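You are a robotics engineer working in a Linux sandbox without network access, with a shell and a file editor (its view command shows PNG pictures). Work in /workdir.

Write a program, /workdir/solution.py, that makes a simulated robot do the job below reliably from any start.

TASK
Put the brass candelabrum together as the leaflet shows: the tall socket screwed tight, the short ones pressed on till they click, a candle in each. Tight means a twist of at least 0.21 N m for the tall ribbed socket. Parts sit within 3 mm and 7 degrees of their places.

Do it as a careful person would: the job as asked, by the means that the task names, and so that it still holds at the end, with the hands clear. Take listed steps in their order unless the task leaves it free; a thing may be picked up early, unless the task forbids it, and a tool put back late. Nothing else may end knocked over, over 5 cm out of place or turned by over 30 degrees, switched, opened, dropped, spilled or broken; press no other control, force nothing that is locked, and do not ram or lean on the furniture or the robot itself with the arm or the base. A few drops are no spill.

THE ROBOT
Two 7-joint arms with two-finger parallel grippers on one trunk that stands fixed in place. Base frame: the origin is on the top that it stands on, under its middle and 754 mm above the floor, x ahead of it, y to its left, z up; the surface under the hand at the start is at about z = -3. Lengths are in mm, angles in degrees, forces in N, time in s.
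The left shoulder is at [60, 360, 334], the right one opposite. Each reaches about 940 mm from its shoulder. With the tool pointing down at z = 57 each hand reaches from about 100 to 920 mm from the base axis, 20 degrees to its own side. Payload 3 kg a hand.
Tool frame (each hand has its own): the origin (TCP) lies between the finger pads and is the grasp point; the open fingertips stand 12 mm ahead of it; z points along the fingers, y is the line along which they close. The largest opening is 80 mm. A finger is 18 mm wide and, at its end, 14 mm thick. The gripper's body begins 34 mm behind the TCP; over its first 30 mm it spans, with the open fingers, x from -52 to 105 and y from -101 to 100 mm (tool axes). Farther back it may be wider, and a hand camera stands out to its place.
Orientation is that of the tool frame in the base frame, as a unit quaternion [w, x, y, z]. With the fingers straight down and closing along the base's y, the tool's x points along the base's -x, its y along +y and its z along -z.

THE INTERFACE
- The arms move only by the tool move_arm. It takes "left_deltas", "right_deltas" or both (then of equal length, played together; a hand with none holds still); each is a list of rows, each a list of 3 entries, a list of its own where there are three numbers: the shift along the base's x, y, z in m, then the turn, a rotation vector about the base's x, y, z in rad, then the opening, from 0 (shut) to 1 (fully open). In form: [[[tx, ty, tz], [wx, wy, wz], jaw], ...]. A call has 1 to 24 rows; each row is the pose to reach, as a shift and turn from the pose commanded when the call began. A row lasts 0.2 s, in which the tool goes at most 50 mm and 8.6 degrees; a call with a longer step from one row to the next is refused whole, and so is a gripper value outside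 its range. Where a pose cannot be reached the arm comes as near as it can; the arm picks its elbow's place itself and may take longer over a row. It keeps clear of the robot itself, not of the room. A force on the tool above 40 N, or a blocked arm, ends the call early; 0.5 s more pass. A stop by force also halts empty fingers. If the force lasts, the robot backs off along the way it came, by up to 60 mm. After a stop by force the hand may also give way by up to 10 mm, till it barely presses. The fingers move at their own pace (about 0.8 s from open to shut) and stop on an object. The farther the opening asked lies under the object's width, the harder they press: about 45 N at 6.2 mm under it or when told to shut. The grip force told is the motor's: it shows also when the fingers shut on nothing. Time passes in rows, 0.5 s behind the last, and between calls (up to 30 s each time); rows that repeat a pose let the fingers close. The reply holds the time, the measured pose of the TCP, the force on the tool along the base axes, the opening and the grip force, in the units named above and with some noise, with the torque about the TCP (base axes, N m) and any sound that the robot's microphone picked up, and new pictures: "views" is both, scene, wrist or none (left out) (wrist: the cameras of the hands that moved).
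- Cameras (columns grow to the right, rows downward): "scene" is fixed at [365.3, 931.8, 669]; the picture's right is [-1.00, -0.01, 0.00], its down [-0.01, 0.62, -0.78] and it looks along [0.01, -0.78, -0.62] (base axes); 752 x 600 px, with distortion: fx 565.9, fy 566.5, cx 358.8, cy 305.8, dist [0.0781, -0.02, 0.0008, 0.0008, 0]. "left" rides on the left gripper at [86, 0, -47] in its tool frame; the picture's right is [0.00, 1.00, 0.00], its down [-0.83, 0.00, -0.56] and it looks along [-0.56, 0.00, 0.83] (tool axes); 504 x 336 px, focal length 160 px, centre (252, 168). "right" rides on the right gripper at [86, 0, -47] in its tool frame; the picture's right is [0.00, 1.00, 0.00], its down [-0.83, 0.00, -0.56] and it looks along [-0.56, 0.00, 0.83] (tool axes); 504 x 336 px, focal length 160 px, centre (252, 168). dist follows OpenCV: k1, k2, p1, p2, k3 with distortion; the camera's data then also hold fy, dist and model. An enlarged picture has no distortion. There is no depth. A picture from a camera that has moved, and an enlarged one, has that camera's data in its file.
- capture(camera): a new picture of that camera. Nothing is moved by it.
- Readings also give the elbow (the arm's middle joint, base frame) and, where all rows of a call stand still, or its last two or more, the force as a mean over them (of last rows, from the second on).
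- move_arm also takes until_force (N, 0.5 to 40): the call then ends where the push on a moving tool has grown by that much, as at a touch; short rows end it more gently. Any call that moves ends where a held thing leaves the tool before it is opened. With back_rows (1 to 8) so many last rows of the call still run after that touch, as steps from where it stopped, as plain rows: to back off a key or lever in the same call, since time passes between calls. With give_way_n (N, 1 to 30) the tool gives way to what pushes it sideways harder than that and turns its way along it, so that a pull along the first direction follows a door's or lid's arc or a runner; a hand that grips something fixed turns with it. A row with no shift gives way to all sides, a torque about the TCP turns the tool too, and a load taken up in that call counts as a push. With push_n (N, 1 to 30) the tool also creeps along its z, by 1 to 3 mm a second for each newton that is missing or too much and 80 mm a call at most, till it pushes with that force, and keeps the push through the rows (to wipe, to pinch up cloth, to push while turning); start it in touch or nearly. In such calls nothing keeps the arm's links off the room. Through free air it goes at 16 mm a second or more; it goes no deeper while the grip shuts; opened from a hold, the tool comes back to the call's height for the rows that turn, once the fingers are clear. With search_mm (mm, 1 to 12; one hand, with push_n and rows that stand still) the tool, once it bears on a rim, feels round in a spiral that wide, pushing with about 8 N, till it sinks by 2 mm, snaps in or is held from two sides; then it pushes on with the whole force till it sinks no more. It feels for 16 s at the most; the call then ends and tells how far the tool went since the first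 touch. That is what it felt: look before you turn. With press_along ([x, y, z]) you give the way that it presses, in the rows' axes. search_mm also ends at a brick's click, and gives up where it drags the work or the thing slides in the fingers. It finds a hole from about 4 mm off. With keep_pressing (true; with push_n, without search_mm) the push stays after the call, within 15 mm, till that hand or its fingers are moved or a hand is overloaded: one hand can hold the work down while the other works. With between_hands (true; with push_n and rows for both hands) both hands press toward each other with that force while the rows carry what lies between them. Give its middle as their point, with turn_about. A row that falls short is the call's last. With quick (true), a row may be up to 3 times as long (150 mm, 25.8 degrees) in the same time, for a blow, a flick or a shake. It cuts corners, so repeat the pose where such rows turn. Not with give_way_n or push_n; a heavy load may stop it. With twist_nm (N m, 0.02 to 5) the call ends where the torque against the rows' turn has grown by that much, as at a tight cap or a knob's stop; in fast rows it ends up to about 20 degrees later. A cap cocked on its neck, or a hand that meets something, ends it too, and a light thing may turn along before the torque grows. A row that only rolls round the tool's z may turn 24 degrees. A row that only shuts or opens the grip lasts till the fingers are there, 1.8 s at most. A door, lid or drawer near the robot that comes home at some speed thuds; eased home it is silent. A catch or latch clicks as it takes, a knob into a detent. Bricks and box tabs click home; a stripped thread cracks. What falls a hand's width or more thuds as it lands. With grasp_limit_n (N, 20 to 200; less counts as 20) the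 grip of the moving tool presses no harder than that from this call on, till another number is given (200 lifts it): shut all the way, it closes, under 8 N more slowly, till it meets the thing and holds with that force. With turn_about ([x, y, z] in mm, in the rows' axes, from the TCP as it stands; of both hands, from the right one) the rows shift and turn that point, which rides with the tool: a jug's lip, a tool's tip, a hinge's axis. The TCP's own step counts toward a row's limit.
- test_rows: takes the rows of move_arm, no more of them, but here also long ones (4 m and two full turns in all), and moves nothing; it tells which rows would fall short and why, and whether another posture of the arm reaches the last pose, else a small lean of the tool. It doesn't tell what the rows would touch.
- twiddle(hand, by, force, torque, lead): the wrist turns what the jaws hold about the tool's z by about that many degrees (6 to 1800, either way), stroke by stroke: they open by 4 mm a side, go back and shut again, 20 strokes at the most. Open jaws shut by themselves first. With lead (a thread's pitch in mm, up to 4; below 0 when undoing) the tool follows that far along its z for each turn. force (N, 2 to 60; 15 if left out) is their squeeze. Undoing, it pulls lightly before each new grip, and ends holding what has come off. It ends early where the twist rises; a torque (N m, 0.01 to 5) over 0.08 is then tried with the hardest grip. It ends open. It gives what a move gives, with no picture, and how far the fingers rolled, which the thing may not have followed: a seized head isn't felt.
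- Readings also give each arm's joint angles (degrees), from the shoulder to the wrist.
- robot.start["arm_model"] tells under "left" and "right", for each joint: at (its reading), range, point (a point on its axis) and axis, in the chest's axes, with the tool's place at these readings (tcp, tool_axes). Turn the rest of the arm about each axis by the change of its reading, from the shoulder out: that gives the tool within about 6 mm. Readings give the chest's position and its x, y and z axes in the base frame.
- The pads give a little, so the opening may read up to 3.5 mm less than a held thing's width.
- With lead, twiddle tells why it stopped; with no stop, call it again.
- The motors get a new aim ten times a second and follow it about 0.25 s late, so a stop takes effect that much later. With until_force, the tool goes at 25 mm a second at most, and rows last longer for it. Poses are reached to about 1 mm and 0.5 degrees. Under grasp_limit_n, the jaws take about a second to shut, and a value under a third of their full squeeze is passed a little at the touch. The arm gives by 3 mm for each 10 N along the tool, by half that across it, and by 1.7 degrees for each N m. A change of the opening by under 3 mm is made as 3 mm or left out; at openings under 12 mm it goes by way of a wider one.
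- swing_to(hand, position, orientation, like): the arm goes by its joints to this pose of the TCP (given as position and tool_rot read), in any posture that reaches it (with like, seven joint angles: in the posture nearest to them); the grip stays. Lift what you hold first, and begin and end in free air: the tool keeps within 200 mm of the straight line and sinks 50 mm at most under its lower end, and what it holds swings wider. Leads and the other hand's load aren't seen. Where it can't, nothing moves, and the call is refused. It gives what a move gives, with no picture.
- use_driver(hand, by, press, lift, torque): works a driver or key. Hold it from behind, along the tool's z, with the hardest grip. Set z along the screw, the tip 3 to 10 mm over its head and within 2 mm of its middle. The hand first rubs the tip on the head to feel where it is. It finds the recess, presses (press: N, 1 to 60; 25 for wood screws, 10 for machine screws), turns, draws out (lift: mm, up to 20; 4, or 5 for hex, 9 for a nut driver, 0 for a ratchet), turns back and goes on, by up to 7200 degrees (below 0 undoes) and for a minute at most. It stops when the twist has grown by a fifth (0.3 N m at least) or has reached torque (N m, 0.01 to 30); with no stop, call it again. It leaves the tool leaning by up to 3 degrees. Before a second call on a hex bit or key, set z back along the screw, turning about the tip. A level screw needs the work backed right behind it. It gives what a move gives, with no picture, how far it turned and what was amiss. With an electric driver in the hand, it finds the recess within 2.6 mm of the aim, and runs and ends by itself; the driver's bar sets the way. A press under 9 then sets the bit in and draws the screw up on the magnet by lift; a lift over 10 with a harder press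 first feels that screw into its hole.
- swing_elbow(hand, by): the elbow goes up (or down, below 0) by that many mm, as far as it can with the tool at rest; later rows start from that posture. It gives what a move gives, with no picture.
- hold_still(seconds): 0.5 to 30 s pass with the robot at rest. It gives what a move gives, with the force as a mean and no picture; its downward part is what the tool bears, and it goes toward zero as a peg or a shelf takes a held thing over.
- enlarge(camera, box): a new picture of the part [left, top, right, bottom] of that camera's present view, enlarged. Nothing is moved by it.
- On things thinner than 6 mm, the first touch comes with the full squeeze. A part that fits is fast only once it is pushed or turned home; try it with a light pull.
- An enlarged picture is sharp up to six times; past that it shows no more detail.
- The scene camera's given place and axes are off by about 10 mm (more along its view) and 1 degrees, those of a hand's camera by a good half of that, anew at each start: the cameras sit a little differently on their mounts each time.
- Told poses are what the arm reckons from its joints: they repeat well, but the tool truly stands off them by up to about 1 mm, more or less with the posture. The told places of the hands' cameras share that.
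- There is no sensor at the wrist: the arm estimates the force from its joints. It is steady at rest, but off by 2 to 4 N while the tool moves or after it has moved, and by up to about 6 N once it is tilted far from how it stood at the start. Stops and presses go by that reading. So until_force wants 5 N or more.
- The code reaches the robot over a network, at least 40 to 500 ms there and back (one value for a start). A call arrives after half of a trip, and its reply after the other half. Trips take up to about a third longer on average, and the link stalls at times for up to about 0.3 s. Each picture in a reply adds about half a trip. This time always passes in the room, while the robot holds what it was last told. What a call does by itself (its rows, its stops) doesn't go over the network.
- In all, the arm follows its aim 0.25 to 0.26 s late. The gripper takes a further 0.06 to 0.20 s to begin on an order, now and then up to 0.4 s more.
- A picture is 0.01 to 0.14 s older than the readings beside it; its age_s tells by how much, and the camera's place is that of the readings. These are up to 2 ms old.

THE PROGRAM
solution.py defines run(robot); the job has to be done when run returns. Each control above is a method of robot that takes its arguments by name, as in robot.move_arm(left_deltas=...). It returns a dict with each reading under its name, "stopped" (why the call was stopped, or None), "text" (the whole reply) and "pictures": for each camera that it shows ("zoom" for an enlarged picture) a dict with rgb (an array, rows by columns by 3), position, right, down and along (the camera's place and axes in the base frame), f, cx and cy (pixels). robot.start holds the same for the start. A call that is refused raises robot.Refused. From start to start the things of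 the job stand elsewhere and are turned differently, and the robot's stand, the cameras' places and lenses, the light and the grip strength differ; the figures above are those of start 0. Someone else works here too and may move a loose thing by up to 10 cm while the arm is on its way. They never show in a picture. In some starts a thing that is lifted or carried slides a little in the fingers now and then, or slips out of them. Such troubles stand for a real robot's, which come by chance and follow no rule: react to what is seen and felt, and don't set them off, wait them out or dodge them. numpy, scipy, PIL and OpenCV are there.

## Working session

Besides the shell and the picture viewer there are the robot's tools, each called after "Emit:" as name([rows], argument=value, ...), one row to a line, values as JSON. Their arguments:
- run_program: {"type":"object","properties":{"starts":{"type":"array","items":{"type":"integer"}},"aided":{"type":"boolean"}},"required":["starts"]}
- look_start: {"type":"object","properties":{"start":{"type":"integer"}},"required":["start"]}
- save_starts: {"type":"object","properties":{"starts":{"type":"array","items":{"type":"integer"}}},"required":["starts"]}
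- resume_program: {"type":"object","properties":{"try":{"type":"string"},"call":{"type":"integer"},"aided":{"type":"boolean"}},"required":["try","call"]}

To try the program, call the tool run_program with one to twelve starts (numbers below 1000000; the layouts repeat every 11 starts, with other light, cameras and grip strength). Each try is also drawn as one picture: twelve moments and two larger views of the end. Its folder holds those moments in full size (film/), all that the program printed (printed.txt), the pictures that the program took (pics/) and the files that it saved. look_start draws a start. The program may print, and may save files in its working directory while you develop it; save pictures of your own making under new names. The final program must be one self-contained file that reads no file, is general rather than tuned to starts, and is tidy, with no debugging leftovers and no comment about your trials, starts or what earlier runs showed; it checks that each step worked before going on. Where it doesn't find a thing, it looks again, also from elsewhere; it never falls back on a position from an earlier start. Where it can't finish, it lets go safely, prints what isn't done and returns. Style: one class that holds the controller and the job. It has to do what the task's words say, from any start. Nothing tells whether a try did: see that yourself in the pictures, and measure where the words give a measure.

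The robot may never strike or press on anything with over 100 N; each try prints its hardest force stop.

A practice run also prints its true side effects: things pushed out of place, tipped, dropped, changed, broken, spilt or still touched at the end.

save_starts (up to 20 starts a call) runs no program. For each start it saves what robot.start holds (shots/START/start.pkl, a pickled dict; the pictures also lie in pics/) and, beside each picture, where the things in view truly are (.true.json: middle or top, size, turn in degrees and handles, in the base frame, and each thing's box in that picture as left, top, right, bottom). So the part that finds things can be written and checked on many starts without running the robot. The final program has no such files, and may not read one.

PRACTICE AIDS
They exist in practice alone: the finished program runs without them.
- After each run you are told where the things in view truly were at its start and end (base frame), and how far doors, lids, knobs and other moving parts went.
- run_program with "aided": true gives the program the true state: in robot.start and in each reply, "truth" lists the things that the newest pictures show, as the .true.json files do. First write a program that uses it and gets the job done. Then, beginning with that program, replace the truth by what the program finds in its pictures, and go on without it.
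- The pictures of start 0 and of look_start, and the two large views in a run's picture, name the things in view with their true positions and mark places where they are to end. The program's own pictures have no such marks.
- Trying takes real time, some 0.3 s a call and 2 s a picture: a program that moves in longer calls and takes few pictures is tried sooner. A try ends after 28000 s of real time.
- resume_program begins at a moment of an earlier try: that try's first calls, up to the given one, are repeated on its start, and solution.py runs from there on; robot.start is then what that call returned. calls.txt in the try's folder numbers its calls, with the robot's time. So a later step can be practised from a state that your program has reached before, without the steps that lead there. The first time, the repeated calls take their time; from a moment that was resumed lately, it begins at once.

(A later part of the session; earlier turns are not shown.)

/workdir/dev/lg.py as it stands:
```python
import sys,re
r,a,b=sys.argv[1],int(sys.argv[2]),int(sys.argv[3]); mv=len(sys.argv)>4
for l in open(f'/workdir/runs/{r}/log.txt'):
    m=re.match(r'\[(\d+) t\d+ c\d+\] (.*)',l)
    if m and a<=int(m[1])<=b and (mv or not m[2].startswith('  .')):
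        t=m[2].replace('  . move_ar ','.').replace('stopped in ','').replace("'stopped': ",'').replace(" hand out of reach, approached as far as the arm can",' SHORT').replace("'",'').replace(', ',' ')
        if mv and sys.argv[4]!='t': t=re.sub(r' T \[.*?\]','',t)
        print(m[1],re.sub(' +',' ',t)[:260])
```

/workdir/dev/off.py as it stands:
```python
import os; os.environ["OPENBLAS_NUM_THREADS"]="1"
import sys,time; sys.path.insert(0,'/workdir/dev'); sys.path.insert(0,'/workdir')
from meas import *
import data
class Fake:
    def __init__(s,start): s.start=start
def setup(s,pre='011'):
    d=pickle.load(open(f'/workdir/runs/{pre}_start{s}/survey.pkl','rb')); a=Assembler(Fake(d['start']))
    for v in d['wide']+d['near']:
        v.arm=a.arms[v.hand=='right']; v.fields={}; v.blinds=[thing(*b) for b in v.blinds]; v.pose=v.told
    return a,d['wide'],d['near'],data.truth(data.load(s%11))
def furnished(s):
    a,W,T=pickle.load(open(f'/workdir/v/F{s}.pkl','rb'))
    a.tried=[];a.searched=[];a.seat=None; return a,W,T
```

View /workdir/runs/061_start72/film.png

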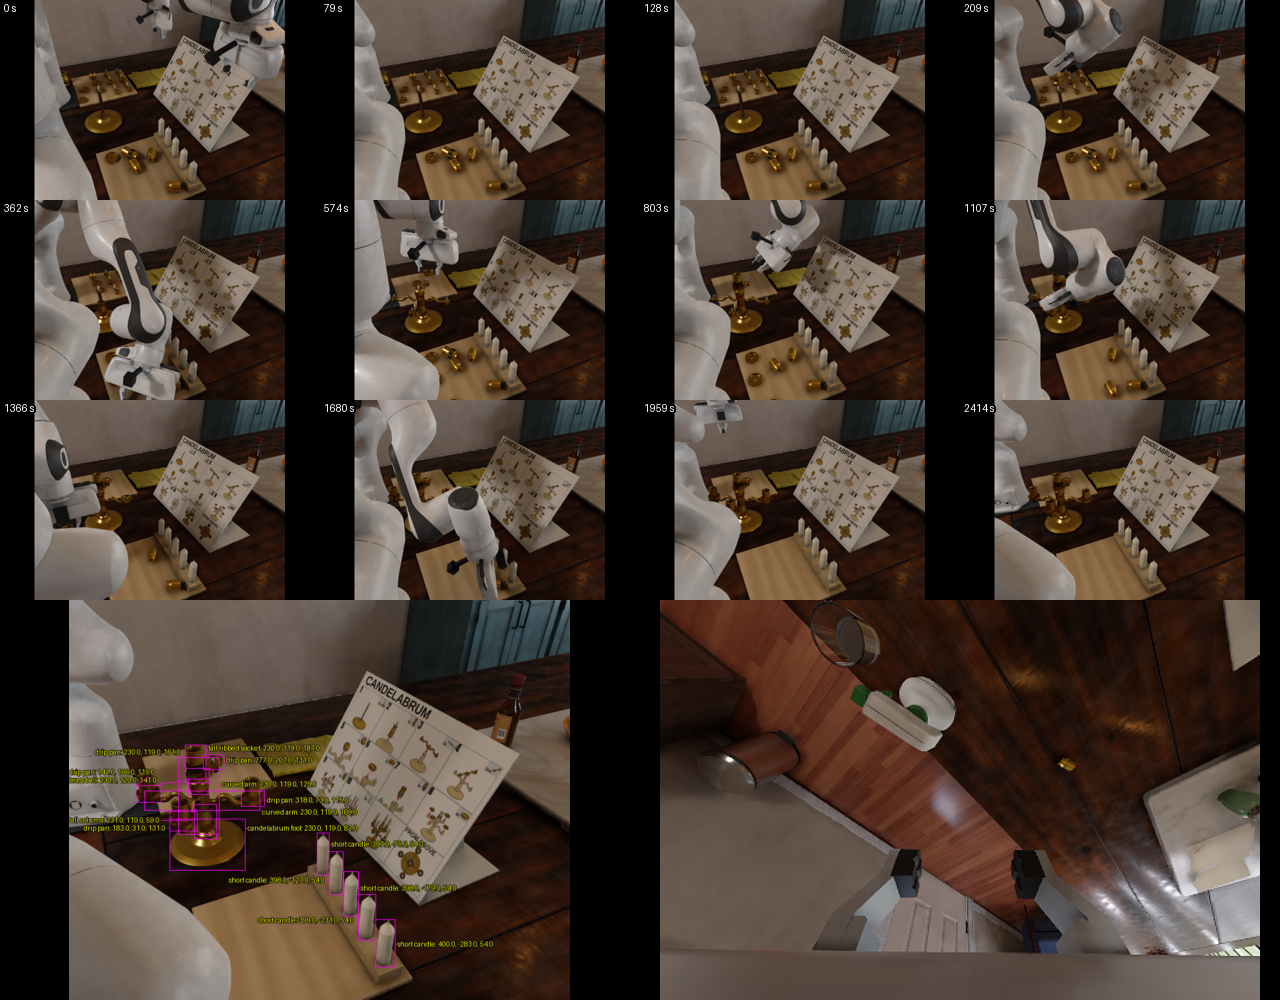

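```bash
cd /workdir && python3 dev/lg.py 061_start72 684 709 t; ls runs/061_start72/dbg | awk -F_ '$1>=684 && $1<=710'; python3 dev/lg.py 061_start72 950 968 t
```

```text
684 refit [-0.08 0.49 -0.25 0.02 0.06 -0. ]
685 .r 1 [397.6 308.0 68.2] F [-0.7 0.1 -0.4] T [0.04 -0.27 0.03] o 38.0 0.1 [ 51 57 17 73 -18 53 -49] 
686 .r 8 {until_force: 8} [398.4 308.1 36.1] F [0.7 0.3 0.8] T [0.08 0.01 0.11] o 38.0 0.0 [ 52 61 17 70 -18 52 -49] 
687 .r 3 [398.3 308.2 36.2] F [0.6 0.6 0.9] T [0.09 0.0 0.1] o 29.2 42.2 [ 52 61 17 70 -18 52 -49] 
688 .r 3 [397.7 307.0 56.7] F [0.2 0.6 -1.7] T [0.01 -0.09 0.12] o 29.2 42.5 [ 51 58 17 72 -18 53 -49] 
688 bring 1.3 [142.53 165.81 145.9 ] [-0. 0. -1.] [ 0.3 -0.95 -0. ]
690 .r 14 [190.2 181.3 212.5] F [0.8 0.6 -1.3] T [0.05 0.0 0.11] o 29.2 42.1 [ 51 12 26 124 -7 46 -26] 
692 .r 6 {until_force: 12} [143.0 165.2 169.2] F [0.7 0.8 -0.9] T [-0.08 -0.04 0.22] o 29.2 42.4 [ 53 13 28 131 -8 38 -21] 
694 .r 3 [112.2 156.0 169.0] F [1.0 0.8 -0.6] T [0.02 0.07 0.04] o 29.2 42.0 [ 55 11 29 133 -8 37 -18] 
697 .r 6 [173.6 174.8 169.1] F [0.4 0.4 -2.3] T [-0.08 -0.05 0.04] o 29.2 42.4 [ 51 15 27 128 -9 40 -23] 
699 .r 3 [143.3 165.0 169.1] F [1.8 0.6 -2.2] T [0.15 0.13 0.1] o 29.2 41.8 [ 53 13 28 131 -8 38 -21] 
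700 grip [0.85 0.81 0.81] [-0.95 0.15 -0.13 0.14 -0.14 0. ]
700 aim 0.69 [-1.23 1.16 -1.15]
700 aim 0.78 [-0.64 0.78 -1.27]
701 .r 3 [141.3 166.2 163.4] F [1.4 0.7 -0.8] T [0.04 0.01 0.2] o 29.2 41.7 [ 53 14 28 130 -10 38 -19] 
702 .r 5 [141.6 166.0 158.9] F [1.2 0.3 -0.6] T [0.07 0.1 0.23] o 29.2 42.1 [ 53 14 28 131 -10 38 -19] 
702 off [-0.22 0.35 14.4 -0.05 -0.15 0.27]
703 .r 8 {until_force: 7} [141.5 166.3 150.5] F [-0.7 3.3 -2.8] T [0.03 0.1 0.1] o 29.2 42.3 [ 56 15 25 131 -10 36 -19] {row 8 (right hand): touch}
703 end [-0.32 0.65 6. 0.09 0.03 0.27]
704 .r 3 [142.8 166.3 150.3] F [2.0 4.3 -3.5] T [0.14 0.04 0.09] o 37.9 0.1 [ 56 15 25 131 -10 36 -19] 
705 .r 4 [141.9 164.8 181.1] F [0.3 0.7 -1.4] T [-0.03 -0.03 -0.05] o 38.2 0.0 [ 55 11 26 130 -7 40 -22] 
705 plan short socket right 2.1 [141.07 166.76 170.09] z [-0. 0. -1.] x [ 0.26 -0.97 -0. ] lean 0 to [141.05 166.82 118.09] [ 0. -0. 1.]
707 .r 3 [189.8 180.7 235.5] F [0.5 0.9 -0.7] T [0.03 -0.04 0.11] o 29.2 41.7 [ 52 9 25 123 -5 49 -25] 
708 TROUBLE the short socket is not where it was
708 ===== trouble
709 .r 3 [190.1 180.1 234.7] F [0.9 1.3 -0.3] T [-0.06 0.03 0.14] o 37.2 0.1 [ 52 9 25 124 -5 48 -25] 
0684_064_take_short_socket.jpg
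0684_064_take_short_socket.pkl
0700_065_grip_short_socket.jpg
0700_065_grip_short_socket.pkl
0700_066_aim_short_socket.jpg
0700_066_aim_short_socket.pkl
0708_067_gone_short_socket.jpg
0708_067_gone_short_socket.pkl
951 .l 24 [212.7 172.9 282.3] F [-1.2 -1.9 -0.3] T [0.5 -0.24 -0.04] o 29.7 42.0 [ 57 -26 10 154 -16 92 -154] 
952 .l 10 [96.0 186.5 212.0] F [0.6 -1.5 1.1] T [0.16 0.05 0.09] o 29.7 41.9 [ 83 -29 14 167 -11 83 -200] 
954 .l 6 {until_force: 12} [141.1 163.6 167.2] F [-2.1 -1.7 0.8] T [0.05 0.06 0.14] o 29.7 42.1 [ 76 -16 11 165 -21 71 -199] 
956 .l 3 [112.4 177.8 167.0] F [-1.9 -1.4 0.4] T [0.46 -0.25 0.0] o 29.7 41.9 [ 79 -19 13 167 -16 73 -197] 
959 .l 7 [160.2 130.4 171.3] F [-1.5 -2.7 0.3] T [0.24 0.04 0.04] o 29.7 42.0 [ 74 -11 10 159 -23 72 -199] {heard: thud thud}
961 .l 4 [140.8 162.8 166.9] F [-1.9 -0.6 0.8] T [0.28 -0.12 0.01] o 29.7 41.6 [ 75 -16 11 165 -20 71 -199] 
962 grip [0.82 0.78 0.77] [-0.29 -0.59 0.59 0.02 -0.43 -0.02]
962 aim 0.65 [-0.16 0.38 0.14]
962 aim 0.69 [-0.3 0.11 -0.29]
963 .l 2 [140.2 163.4 162.9] F [-1.7 -0.6 0.4] T [0.12 -0.14 0.04] o 29.7 42.0 [ 75 -15 11 165 -21 70 -198] 
964 .l 5 [139.7 162.9 158.5] F [-2.1 -1.3 0.1] T [0.29 -0.09 0.07] o 29.7 42.4 [ 75 -14 11 165 -21 70 -198] 
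964 off [-0.04 -0.08 13.92 0.06 -0.11 -0.02]
965 .l 8 {until_force: 7} [140.1 163.3 152.8] F [-0.5 2.0 0.4] T [0.22 -0.08 0.05] o 29.7 42.1 [ 75 -13 11 165 -21 68 -197] {row 5 (left hand): touch}
965 end [ 0.36 0.32 8.22 -0.07 -0.19 0.04]
966 .l 3 [138.9 162.7 152.8] F [-1.2 -0.9 1.6] T [0.14 0.03 -0.04] o 38.7 0.2 [ 75 -13 11 165 -21 69 -197] 
967 .l 6 [125.9 138.5 181.7] F [-0.5 -0.3 0.5] T [0.28 0.03 0.01] o 38.7 0.1 [ 77 -15 13 160 -18 75 -199] 
967 plan short socket right 7.6 [142.06 165.78 173.28] z [-0. 0. -1.] x [ 0.5 -0.87 -0. ] lean 0 to [142.19 165.73 121.28] [-0. 0. 1.]
```

```bash
cd /workdir; grep -c thud runs/0[3-6]*/log.txt | grep -v ":0"
```

```text
runs/030_start28/log.txt:1
runs/034_start24/log.txt:1
runs/039_start44/log.txt:1
runs/039_start48/log.txt:1
runs/039_start54/log.txt:1
runs/055_start47/log.txt:1
runs/055_start54/log.txt:1
runs/059_start48/log.txt:1
runs/059_start59/log.txt:1
runs/059_start63/log.txt:1
runs/061_start59/log.txt:2
runs/061_start67/log.txt:1
runs/061_start68/log.txt:1
runs/061_start72/log.txt:1
runs/061_start73/log.txt:1
runs/061_start75/log.txt:2
```

```bash
cd /workdir && python3 dev/lg.py 061_start67 1085 1116 m; python3 dev/lg.py 061_start67 1116 1970 | grep -v "identify\|^[0-9]* rack\|off \[\|end \[\|aim\|grip \[\|bring" | cut -c1-150 | head -40
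```

```text
1086 .r 8 [300.9 143.9 191.8] F [0.2 0.1 -1.4] o 0.0 25.6 [ 44 31 28 98 -22 85 -9] 
1088 .r 3 [269.0 144.1 191.5] F [0.2 -0.2 -0.8] o 0.0 25.9 [ 45 29 30 101 -21 84 -6] 
1091 .r 6 [333.3 143.2 191.1] F [0.5 0.7 -2.5] o 0.0 25.9 [ 43 32 27 95 -24 86 -12] 
1093 .r 3 [300.4 144.3 192.3] F [1.1 -0.6 -0.8] o 0.0 26.3 [ 44 31 28 98 -22 85 -10] 
1093 check pan 0.76 [-2.04 -0.54 -0.99 -0.81 0.41 -0. ]
1093 plan short socket left 26.5 [ 303.35 -264.69 19.15] z [ 0.25 -0.07 -0.97] x [ 0.93 -0.27 0.26] lean 105 to [441.93 504.6 16.46] [ 0.71 -0.71 0. ]
1095 .r 24 [547.5 -486.3 370.1] F [1.5 1.1 -2.4] o 0.0 26.3 [ -4 -4 -9 116 -6 76 -1] 
1096 .r 7 [430.7 -660.1 419.4] F [1.3 2.3 -0.4] o 0.0 26.1 [-16 -16 -20 122 -6 73 6] 
1098 .l 24 [581.8 67.2 288.0] F [-1.8 -0.5 0.1] o 38.0 0.1 [ 20 8 13 117 -18 50 -67] 
1099 .l 16 [296.4 -211.1 100.3] F [-1.3 -1.0 0.1] o 38.0 0.0 [ 43 32 26 116 -48 34 -91] 
1101 .l 6 {until_force: 12} [293.9 -261.0 56.1] F [-2.1 0.2 1.1] o 38.0 0.0 [ 49 44 24 103 -50 37 -90] 
1102 refit [ 0.68 -1.26 0.5 0. 0.01 -0.82]
1103 .l 1 [293.5 -262.7 56.3] F [-1.6 -0.5 -0.9] o 38.0 0.1 [ 49 44 23 103 -51 36 -90] 
1104 .l 10 {until_force: 8} [304.4 -266.2 19.7] F [-1.4 -0.8 0.1] o 38.0 0.0 [ 50 49 21 99 -53 34 -90] 
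1105 .l 3 [304.3 -266.1 19.5] F [-1.7 -0.1 -1.0] o 29.2 37.6 [ 50 49 21 99 -53 34 -89] 
1106 .l 4 [304.2 -266.0 50.2] F [-1.9 -0.2 -1.9] o 29.2 38.1 [ 49 45 23 101 -51 36 -91] 
1106 bring 3.8 [457.82 488.62 19.2 ] [ 0.19 -0.19 -0.96] [ 0.68 -0.68 0.27]
1107  . swing_e l 0 {by: 200} [303.9 -266.1 50.0] F [-1.3 0.7 -1.4] o 29.2 38.0 [ 56 43 14 102 -43 32 -95] {left SHORT: row 1}
1109 .l 24 [548.1 16.6 223.0] F [-2.9 -2.1 -1.2] o 29.2 38.1 [ 31 14 4 119 4 43 -35] 
1110 .l 24 [528.7 471.1 109.7] F [-2.8 -0.9 -1.0] o 29.0 38.1 [ 12 14 -25 141 47 27 56] 
1111 .l 5 [493.8 523.5 79.8] F [-0.9 -0.6 -0.3] o 0.0 29.9 [ 8 18 -26 142 58 25 64] {row 5 (left hand): the held thing left the tool}
1111 TROUBLE the short socket slipped out of the hand
1111 ===== trouble
1112 .l 3 [490.2 527.4 99.4] F [-1.3 -0.9 -1.6] o 0.0 29.5 [ 9 14 -29 144 52 26 68] {heard: thud thud thud}
1114 .l 7 [493.6 569.3 154.2] F [-2.3 -3.1 -1.8] o 0.0 29.4 [ 9 9 -35 139 16 37 52] 
1145 doubt [532.8 445.5 -0.41] 0.46
1197 gone short socket [ 108.49 -152.66 10.02]
1197 gone short socket [ 84.87 -215.65 6.22]
1207 doubt [ 74. -231. -0.46] 0.79
1207 accepted
1216 doubt [ 68. -192. -0.46] 0.78
1216 accepted
1216 ===== short socket
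1225 check pan 0.79 [-1.08 0.59 -1.14 0.24 0.74 -0. ]
1225 plan short socket right 17.0 [ 63.85 -184.5 7.45] z [ 0.48 -0.38 -0.79] x [ 0.62 -0.49 0.62] lean 52 to [301.35 47.34 110.28] [-0. 0. 1.]
1225 plan short socket left 26.1 [ 73.62 -191.24 11.98] z [-0.16 -0.2 -0.97] x [ 0.6 0.76 -0.26] lean 180 to [ 184.89 -147.9 16.56] [0.71 0.71 0. ]
1227 plan short socket left 27.4 [ 74.07 -190.68 11.68] z [-0.31 -0.39 -0.87] x [-0.54 -0.68 0.5 ] lean 180 to [ 184.89 -147.9 16.56] [0.71 0.71 0. ]
1233 refit [ 2.22 -1.32 1.22 -0.02 -0.02 0.27]
1243 down [-0.15 0.62 -0.36 0.14 0.28 0.23]
1245 plan short socket right 10.7 [ 207.6 -125.18 18.68] z [-0.5 -0.5 -0.71] x [-0.5 -0.5 0.71] lean 45 to [301.35 47.34 110.28] [-0. 0. 1.]
1254 refit [-2.69 1.19 -0.24 0.02 -0. 0.3 ]
1276 plan short socket right 2.4 [299.08 46.15 167.6 ] z [-0. -0. -1.] x [ 0.97 0.26 -0. ] lean 0 to [299.37 46.2 115.6 ] [-0.01 -0. 1. ]
1281 refit [ 0.46 -0.54 -0.67 -0.1 -0.18 -0. ]
1297 check short socket 0.74 [-1.3 -1.63 -1.03 -0.06 0.12 -0. ]
1297 ===== short socket
1306 check pan 0.74 [-0.62 -2.3 -1.18 -0.02 -0.22 0. ]
1306 plan short socket right 5.6 [ 77.2 -225.72 36.77] z [-0.6 -0.6 -0.53] x [-0.37 -0.37 0.85] lean 58 to [ 96.66 -238.4 5.76] [-0.95 0.32 0. ]
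1312 refit [-0.37 -2.39 0.48 -0.01 -0.03 0.11]
1351 doubt [ 74.36 -228.43 -0.46] 0.90
1351 accepted
1351 plan short socket left 32.2 [ 81.86 -223.48 11.93] z [-0.59 -0.39 -0.71] x [-0.59 -0.39 0.71] lean 180 to [387.29 438.82 16.56] [0. 1. 0.]
1360 refit [-0.81 -0.05 0.76 0. -0. -0.33]
1371 down [-0.01 0.15 -0.59 -0.02 -0.23 -0.09]
1373 plan short socket left 10.6 [387.29 470.94 18.68] z [ 0. -0.71 -0.71] x [-0. -0.71 0.71] lean 45 to [162.82 19.83 126.28] [0. 0. 1.]
1378 refit [-0.06 -0.45 -0.42 -0.04 -0.02 1.45]
1400 plan short socket left 4.8 [161.57 20.01 184.63] z [ 0. 0. -1.] x [-0. -1. -0.] lean 0 to [161.69 19.95 132.63] [-0. 0. 1.]
1400 plan short socket left 5.1 [161.57 20.01 184.63] z [-0. 0. -1.] x [ 0.26 -0.97 -0. ] lean 0 to [161.69 19.95 132.63] [-0. 0. 1.]
1405 refit [ 0.14 0.29 -0.58 -0.47 -0.38 -0. ]
1421 check short socket 0.72 [-0.49 -0.95 0.43 0.17 0.01 -0. ]
1421 ===== short socket
1431 check pan 0.74 [-0.47 -0.84 0.46 -0.04 -0.21 -0. ]
1493 doubt [-58. 42. -0.46] 0.49
1502 doubt [-88. 27. -0.46] 0.46
1624 doubt [ 566. -301. -0.46] 0.46
1661 doubt [521. 288. -0.41] 0.79
```

```bash
cd /workdir && python3 dev/lg.py 061_start68 520 1100 | grep -v "^[0-9]* rack\|off \[\|end \[\|aim\|grip \[" | awk '!/identify/ || / 0\.[6-9][0-9] \[/' | cut -c1-170 | head -70
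```

```text
528 refit [ 1.42 -0.59 -1.98 -0.01 -0.02 -0. ]
532 bring 1.3 [365.11 12.87 125.61] [ 0. 0. -1.] [-0.93 -0.36 -0. ]
544 TROUBLE the pan slipped out of the hand
544 ===== trouble
571 foot 0.38 [ 0.29 0.33 -0.67]
580 check pan 0.23 [ 2. 1.53 -0.28 2.89 -5.84 0.06]
589 check pan 0.18 [ 1.96 0.1 0.03 -0.33 -2.19 0. ]
598 check pan 0.19 [ 0.04 0.2 16.09 -4.28 3.45 0.05]
632 doubt [352.6 -47.3 1.82] 0.85
632 identify [352.6 -47.3 1.82] pan 0.75 [351.24 -53.05 1.92] [-0.03 -0.22 -0.98] False
632 accepted
632 ===== pan
632 plan pan right 10.4 [215. 320.29 19.75] z [-0.5 0.29 -0.82] x [-0.71 0.41 0.57] lean 35 to [365.73 12.62 109.38] [ 0. -0. 1.]
641 refit [-0.6 0.57 -0.28 -0.02 -0.01 0. ]
645 bring 2.5 [367.29 13.37 125.77] [-0.56 -0.07 -0.82] [-0.82 -0.09 0.57]
647 TROUBLE the pan slipped out of the hand
647 ===== trouble
657 check pan 0.19 [-2.57 1.19 9.54 0.23 -4.47 0.12]
666 check pan 0.24 [ 0.03 -0.95 0.82 -0.74 -0.9 -0.02]
675 check pan 0.22 [ 0.36 0.55 10.86 -0.58 -0.59 -0. ]
703 identify [209.6 318.1 11.01] pan 0.61 [219.12 315.45 7.98] [0. 0. 1.] False
703 ===== pan
703 plan pan right 8.9 [219.76 314.35 18.9 ] z [-0.21 0.37 -0.91] x [ 0.45 -0.78 -0.42] lean 25 to [365.73 12.62 109.38] [ 0. -0. 1.]
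712 refit [-1.07 0.71 -0.67 -0.03 0.04 0. ]
716 bring 2.4 [366.47 13.06 124.47] [-0.4 -0.16 -0.9 ] [ 0.84 0.33 -0.43]
740 check pan 0.73 [ 1.16 1.02 -0.31 -0.05 -0.38 0. ]
740 ===== pan
740 plan pan left 12.1 [241.67 462.46 19.34] z [-0.5 -0.29 -0.82] x [-0.71 -0.41 0.57] lean 35 to [237.02 -40.38 125.38] [0. 0. 1.]
749 refit [-0.19 1.34 -0.9 -0. 0. -0. ]
753 bring 2.2 [237.52 -41.75 141.3 ] [-0.22 0.53 -0.82] [-0.32 0.75 0.57]
778 check pan 0.81 [-0.06 1.05 -1.33 -0.64 -0.28 -0. ]
778 ===== pan
778 TROUBLE no pan can be grasped
778 ===== trouble
804 foot 0.39 [-0.15 -0.29 0.24]
839 doubt [345.3 -51.5 1.82] 0.76
839 identify [345.3 -51.5 1.82] pan 0.74 [350.73 -53.64 -0.02] [-0.03 -0.1 -0.99] False
839 accepted
839 ===== pan
839 TROUBLE no pan can be grasped
839 ===== trouble
867 foot 0.39 [-0.5 0.45 -0.83]
904 doubt [ 340.4 -254.7 11.82] 0.57
913 doubt [352.4 -44.7 1.82] 0.53
913 identify [352.4 -44.7 1.82] pan 0.66 [349.63 -52.84 -1.8 ] [ 0. 0. -1.] False
913 accepted
913 ===== pan
913 TROUBLE no pan can be grasped
913 ===== trouble
939 foot 0.34 [-0.34 -0.05 -1. ]
965 identify [347.1 -45.5 1.82] pan 0.61 [350.01 -52.85 4.13] [ 0.01 -0.28 -0.96] False
974 doubt [347.1 -45.5 1.82] 0.53
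974 identify [347.1 -45.5 1.82] pan 0.66 [349.59 -53.93 -0.94] [-0. 0. -1.] False
974 accepted
974 ===== pan
974 TROUBLE no pan can be grasped
974 ===== trouble
1000 foot 0.39 [-0.23 -0.29 -1.42]
1081 ===== pan
```

View /workdir/runs/061_start68/film.png

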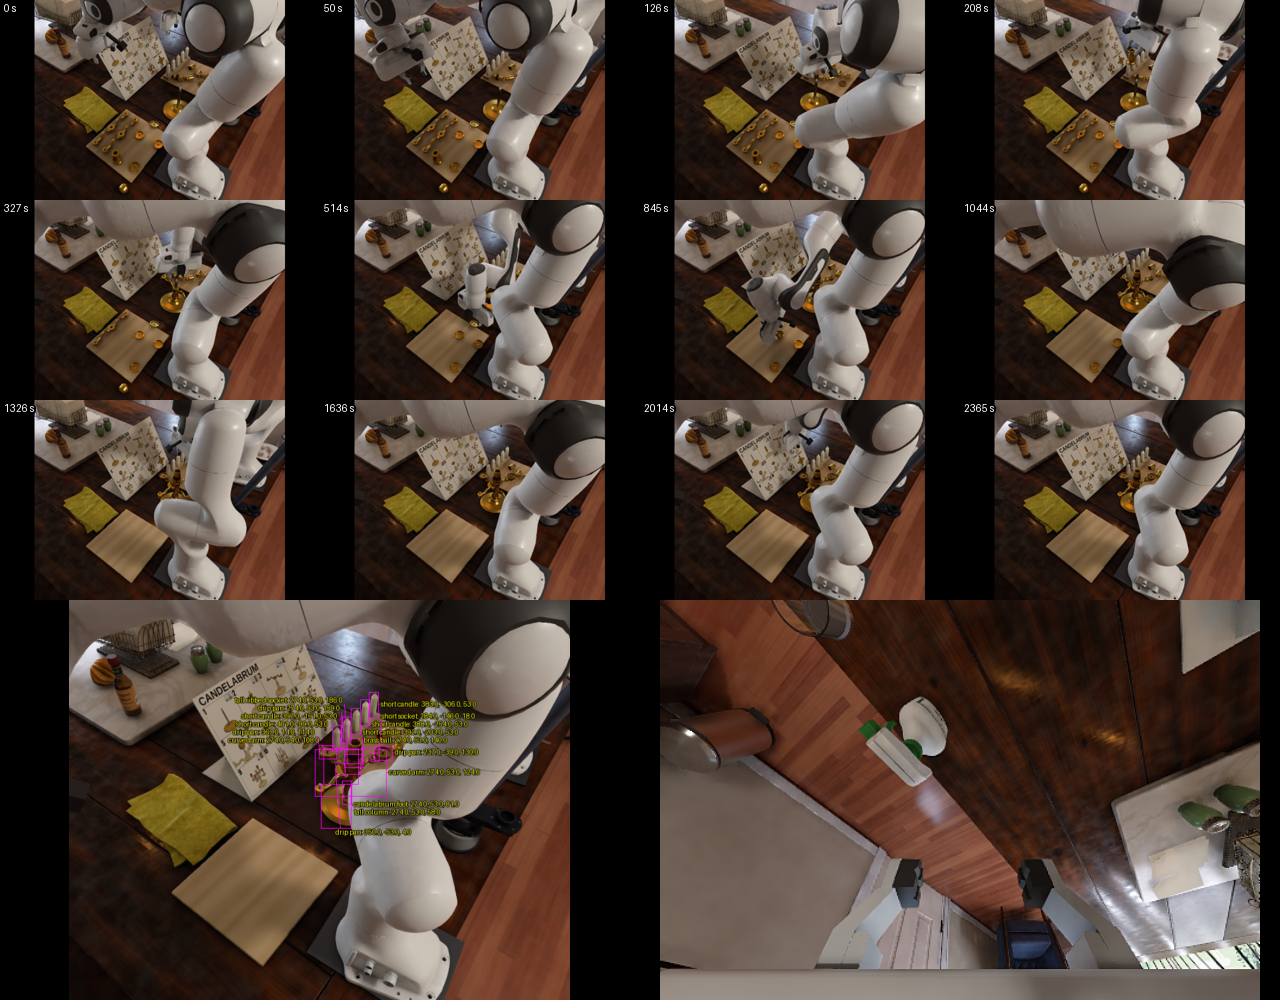

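```bash
cd /workdir/dev && cat ld.py; cat ../src/b_*.py | sed -n 1,176p
```

```text
from off import *
import glob
def ld(run,pat):
    for f in sorted(glob.glob(f'/workdir/runs/{run}/dbg/*{pat}*.pkl')):
        d=pickle.load(open(f,'rb'))
        for v in d['views']: v.rgb=cv2.imdecode(v.rgb,1); v.fields={}; v.blinds=[thing(*b) for b in v.blinds]
        yield f[14:-4],d['views'],[thing(*g) for g in d['group']],[thing(*g) for g in d['others']],d['within']
# ------------------------------------------------------------------------------------ shapes
# A thing's own frame stands in the middle of its underside, with z up.


def box(low, high, pose=np.eye(4)):
    low, high = np.array(low, float), np.array(high, float)
    return pose @ frame((low + high) / 2), np.abs(high - low) / 2


def shape(*profiles, at=None, boxes=(), rods=(), lines=()):
    """Turned bodies (radius, height pairs, standing at x = at), boxes, round rods and drawn lines."""
    lathes = [(x * X, tuple(profile)) for x, profile in zip(at or [0] * len(profiles), profiles)]
    extremes = [o + (s * r, s * r, z) for o, profile in lathes for r, z in profile for s in (-1, 1)]
    extremes += [carry(pose, half * s) for pose, half in boxes for s in product((-1, 1), repeat=3)]
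    extremes += [end + s * radius for *ends, radius in rods for end in ends for s in (-1, 1)]
    extremes += [end for ends in lines for end in ends]
    low, high = np.min(extremes, 0), np.max(extremes, 0)
    return Record(lathes=lathes, boxes=boxes, rods=rods, lines=np.array(lines), middle=(low + high) / 2,
                  half=(high - low) / 2, height=high[2], radius=high[1])


TUBE = np.array([(16, 0, 8), (27, 0, 8.5), (41, 0, 21), (48, 0, 23.3), (55, 0, 21), (70, 0, 9), (88, 0, 9)])
SQUARE_HOLE = np.array([(5.3, 5.3, 16), (-5.3, 5.3, 16), (-5.3, -5.3, 16), (5.3, -5.3, 16)])
BOSS = [(0, 2), (11.9, 2), (11.9, 16), (3.9, 16), (3.9, 27), (2.85, 29.5), (0, 29.5)]
NECK = [(0, 13), (4.25, 13), (4.25, 0), (12, 0), (12, 8), (15, 14)]
CANDLE = [(0, 0), (10.35, 0), (10.35, 88), (3, 100), (0, 100)]
RACK_HOLES = (-104, -52, 0, 52, 104)
SHAPES = {
    "foot": shape([(0, 0), (74.6, 0), (74.6, 9.7), (63, 14), (31, 20), (21.8, 30), (0, 30)],
                  [(0, 149), (4.9, 149), (3.9, 158), (3.9, 173.3), (3, 175), (0, 175)],
                  boxes=[box((-5, -5, 30), (5, 5, 150))]),
    "column": shape([(7.6, 0), (18.8, 0), (18.8, 5), (12.8, 9), (17.4, 23), (17.4, 35), (10.9, 60.5), (16, 65),
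                     (16, 70), (7.6, 70), (7.6, 0)]),
    "arm": shape([(5.3, 0), (16, 0), (16, 16), (5.3, 16)], BOSS, BOSS, at=(0, -100, 100),
                 rods=[(a * (s, 1, 1), b * (s, 1, 1), 4.5) for a, b in zip(TUBE, TUBE[1:]) for s in (-1, 1)],
                 lines=list(zip(SQUARE_HOLE, np.roll(SQUARE_HOLE, 1, 0)))),
    "ball": shape([(7.6, 0), (13, 0), (18.4, 7.4), (18.4, 22.6), (13, 30), (7.6, 30), (7.6, 0)]),
    "pan": shape([(4.45, 0), (22, 0), (22, 9), (20, 9), (20, 3), (4.45, 3), (4.45, 0)]),
    "tall socket": shape(NECK + [(16.6, 14), (16.6, 30), (15, 30), (15, 56), (12.1, 56), (11, 52), (11, 32), (0, 32)]),
    "short socket": shape(NECK + [(15, 40), (12.1, 40), (11, 36), (11, 16), (0, 16)]),
    "candle": shape(CANDLE),
    "tray": shape(boxes=[box((-134.6, -134.6, 0), (134.6, 134.6, 10))]),
    "rack": shape(boxes=[box((-130, -20, 0), (130, 20, 23))]),
    "full rack": shape(*[CANDLE] * 5, at=RACK_HOLES, boxes=[box((-130, -20, 20), (130, 20, 23))]),
    "leaflet": shape(boxes=[box((0, -210, 0), (2, 210, 297), frame(5 * Z) @ turn(Y, 30))]),
    "leaflet room": shape(boxes=[box((-5, -215, 0), (150, 215, 312), turn(Y, 29))]),
    "table": shape(boxes=[box((-500, -1200, -60), (1300, 1200, 0))]),
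    "clutter": shape(boxes=[box((-600, -300, 0), (600, 300, 310))]),
    "arm base": shape([(0, 0), (78, 0), (78, 45), (64, 140), (64, 334), (0, 334)],
                      boxes=[box((-155, -97, 0), (15, 97, 25)), box((-155, -82, 0), (0, 82, 60))]),
    "arm guard": shape([(0, 0), (96, 0), (96, 334), (0, 334)]),
    "post": shape([(0, 0), (57, 0), (57, 50), (46, 85), (0, 85)], boxes=[box((-135, -34, 78), (77, 34, 111))],
                  rods=[(107 * Z, 900 * Z - 200 * X, 25)]),
    "finger": shape(boxes=[box((-9.5, 0, -5.5), (9.5, 15, 12)), box((-10.5, 11, -36), (10.5, 27, -20)),
                           box((-10, 3, -32), (10, 12, -7), turn(X, 30)), box((-16, -45, -90), (16, 100, -33))]),
    "finger edges": shape(lines=[((8.8, 0.5, -5.5), (8.8, 8.5, -5.5)), ((-8.8, 0.5, -5.4), (-8.8, 7.5, -5.4)),
                                 ((8.8, 9.1, -5.5), (8.8, 9.4, 7.5)), ((8.7, 14.2, -5.5), (8.7, 14.2, 7.5)),
                                 ((8, 8.1, -5.5), (-8.8, 8.1, -5.5)), ((8.7, 15.6, -5.6), (9.3, 25.4, -22)),
                                 ((8.7, 8.3, -5.7), (9.3, 17.5, -22.2))]),
}


@lru_cache(None)
def distance_table(profile):
    """Signed distances to a profile, in cells of 0.25 mm that reach 40 mm beyond it."""
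    points = np.array(profile, float)
    solid = np.zeros((int(points[:, 1].max() + 80) * 4, int(points[:, 0].max() + 40) * 4), np.uint8)
    cv2.fillPoly(solid, [np.round((points + (0, 40)) * 4).astype(np.int32)], 1)
    outside, inside = (cv2.distanceTransform(m, cv2.DIST_L2, cv2.DIST_MASK_PRECISE) for m in (1 - solid, solid))
    return (outside - np.maximum(inside - 1, 0)) / 4


def rod_distance(points, a, b):
    along = np.clip((points - a) @ (b - a) / max((b - a) @ (b - a), 1e-9), 0, 1)
    return np.linalg.norm(points - a - along[..., None] * (b - a), axis=-1)


def distance(form, points):
    """Signed distance from points (in its own frame) to a shape."""
    nearest = np.full(points.shape[:-1], np.inf)
    for origin, profile in form.lathes:
        table, p = distance_table(profile), points - origin
        out, up = np.hypot(p[..., 0], p[..., 1]) * 4, (p[..., 2] + 40) * 4
        column, row = np.minimum(out, table.shape[1] - 1), np.clip(up, 0, table.shape[0] - 1)
        beyond = np.hypot(out - column, up - row) / 5
        nearest = np.minimum(nearest, table[(row + 0.5).astype(int), (column + 0.5).astype(int)] + beyond)
    for pose, half in form.boxes:
        out = np.abs((points - pose[:3, 3]) @ pose[:3, :3]) - half
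        nearest = np.minimum(nearest, np.linalg.norm(np.maximum(out, 0), axis=-1) + np.minimum(out.max(-1), 0))
    for a, b, radius in form.rods:
        nearest = np.minimum(nearest, rod_distance(points, a, b) - radius)
    return nearest


def lathe_edges(profile, eye, step):
    """Rims and outlines that a turned body may show to an eye, as runs of (points, tangents)."""
    corners = np.array(profile, float)
    along = unit(np.diff(corners, axis=0))
    normals = along[:, ::-1] * (1, -1)
    away, bearing = max(np.hypot(eye[0], eye[1]), 1e-6), np.arctan2(eye[1], eye[0])
    for i, ((r, z), normal) in enumerate(zip(corners, normals)):
        if i or profile[0] == profile[-1]:
            angles = np.linspace(-np.pi, np.pi, max(10, int(2 * np.pi * r / step)), endpoint=False)
            before, after = (n[0] * (away * np.cos(angles) - r) + n[1] * (eye[2] - z) > 0
                             for n in (normals[i - 1], normal))
            sharp, convex = normals[i - 1] @ normal < 0.77, along[i - 1] @ normal > 0
            if convex:
                angles = angles[before | after if sharp else before ^ after] + bearing
                c, s = np.cos(angles), np.sin(angles)
                yield np.c_[r * c, r * s, z + 0 * c], np.c_[-s, c, 0 * c]
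        if normal[0] > 0.05:
            cosine = (r - normal[1] * (eye[2] - z) / normal[0]) / away
            for side in (-1, 1) if abs(cosine) < 1 else ():
                angle = bearing + side * np.arccos(cosine)
                plane = np.array([(np.cos(angle), np.sin(angle), 0), Z])
                yield straight_edge(corners[i] @ plane, corners[i + 1] @ plane, step)


def straight_edge(a, b, step):
    points = spaced(a, b, step)
    return points, np.tile(unit(np.subtract(b, a)), (len(points), 1))


def edges(form, eye, step):
    """Points and tangents of all edges of a shape for an eye, hidden or not, in the shape's frame."""
    runs = [(p + origin, t) for origin, profile in form.lathes for p, t in lathe_edges(profile, eye - origin, step)]
    runs += [straight_edge(a, b, step) for a, b in form.lines]
    for a, b, radius in form.rods:
        aside = radius * unit(np.cross(b - a, eye - a))
        runs += [straight_edge(a + s * aside, b + s * aside, step) for s in (-1, 1)]
    for (pose, half), axis, signs in product(form.boxes, range(3), product((-1, 1), repeat=2)):
        ends = [carry(pose, half * np.roll((s, *signs), axis)) for s in (-1, 1)]
        if np.max((eye - ends[0]) @ pose[:3, :3] * np.roll((0, *signs), axis)) > 0:
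            runs.append(straight_edge(*ends, step))
    return tuple(np.concatenate(part) for part in zip(*runs))


def thing(kind, pose):
    return Record(key=object(), kind=kind, form=SHAPES[kind], pose=pose)


def middle(item):
    return carry(item.pose, item.form.middle)


def room(points, things, enough=100.0):
    """Distance from each point to the nearest of the things, or enough where it is more."""
    flat = points.reshape(-1, 3)
    limit = np.broadcast_to(enough, points.shape[:-1]).ravel()
    nearest = limit.astype(float)
    for item in things:
        centre, extent = middle(item), np.abs(item.pose[:3, :3]) @ item.form.half
        near = np.flatnonzero(np.abs(flat[:, 1] - centre[1]) < extent[1] + limit)
        near = near[(np.abs(flat[near] - centre) - extent).max(1) < limit[near]]
        if len(near):
            nearest[near] = np.minimum(nearest[near], distance(item.form, carry(inverse(item.pose), flat[near])))
    return nearest.reshape(points.shape[:-1])


def hidden(points, eye, things):
    """Which of the points have one of the things between them and the eye."""
    covered = np.zeros(len(points), bool)
    rays, lengths = unit(eye - points), np.linalg.norm(eye - points, axis=1)
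    for item in things:
        start = (points - item.pose[:3, 3]) @ item.pose[:3, :3]
        way = rays @ item.pose[:3, :3] + 1e-9
        low, high = ((item.form.middle + s * item.form.half - start) / way for s in (-1, 1))
        near = np.maximum(np.minimum(low, high).max(1), 1.0)
        far = np.minimum(np.maximum(low, high).min(1), lengths)
        test = np.flatnonzero((far > near) & ~covered)
        if len(test):
            steps = np.linspace(near[test], far[test], 28, axis=1)
            covered[test] = distance(item.form, start[test, None] + steps[..., None] * way[test, None]).min(1) < -0.3
    return covered
```

```bash
cd /workdir/dev && ls ../runs/061_start68/dbg | grep "doubt.jpg" | head -5; python3 dv.py '061_start68:0632*doubt' '061_start68:0839*doubt' '061_start68:0913*doubt' 2>&1 | tail -1; cat dv.py
```

```text
0072_002_doubt.jpg
0081_003_doubt.jpg
0090_004_doubt.jpg
0632_052_doubt.jpg
0839_067_doubt.jpg
061_start68/dbg/0913_070_doubt.jpg
import sys,glob; sys.path.insert(0,'/workdir'); import mont, numpy as np
from PIL import Image
ims=[]
for p in sys.argv[1:]:
    r,n=p.split(':')
    for f in sorted(glob.glob(f'/workdir/runs/{r}/dbg/*{n}*.jpg')):
        im=np.array(Image.open(f)); w=504 if len(im)<400 else 1512; print(f[14:])
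        ims+=[np.array(Image.fromarray(im[:,i:i+w]).resize((504,336) if w==504 else (756,336))) for i in range(0,im.shape[1],w)]
mont.mont(ims,'/workdir/v/a.png',3 if max(i.shape[1] for i in ims)==504 else 2, 1 if len(ims)<7 else .75)
```

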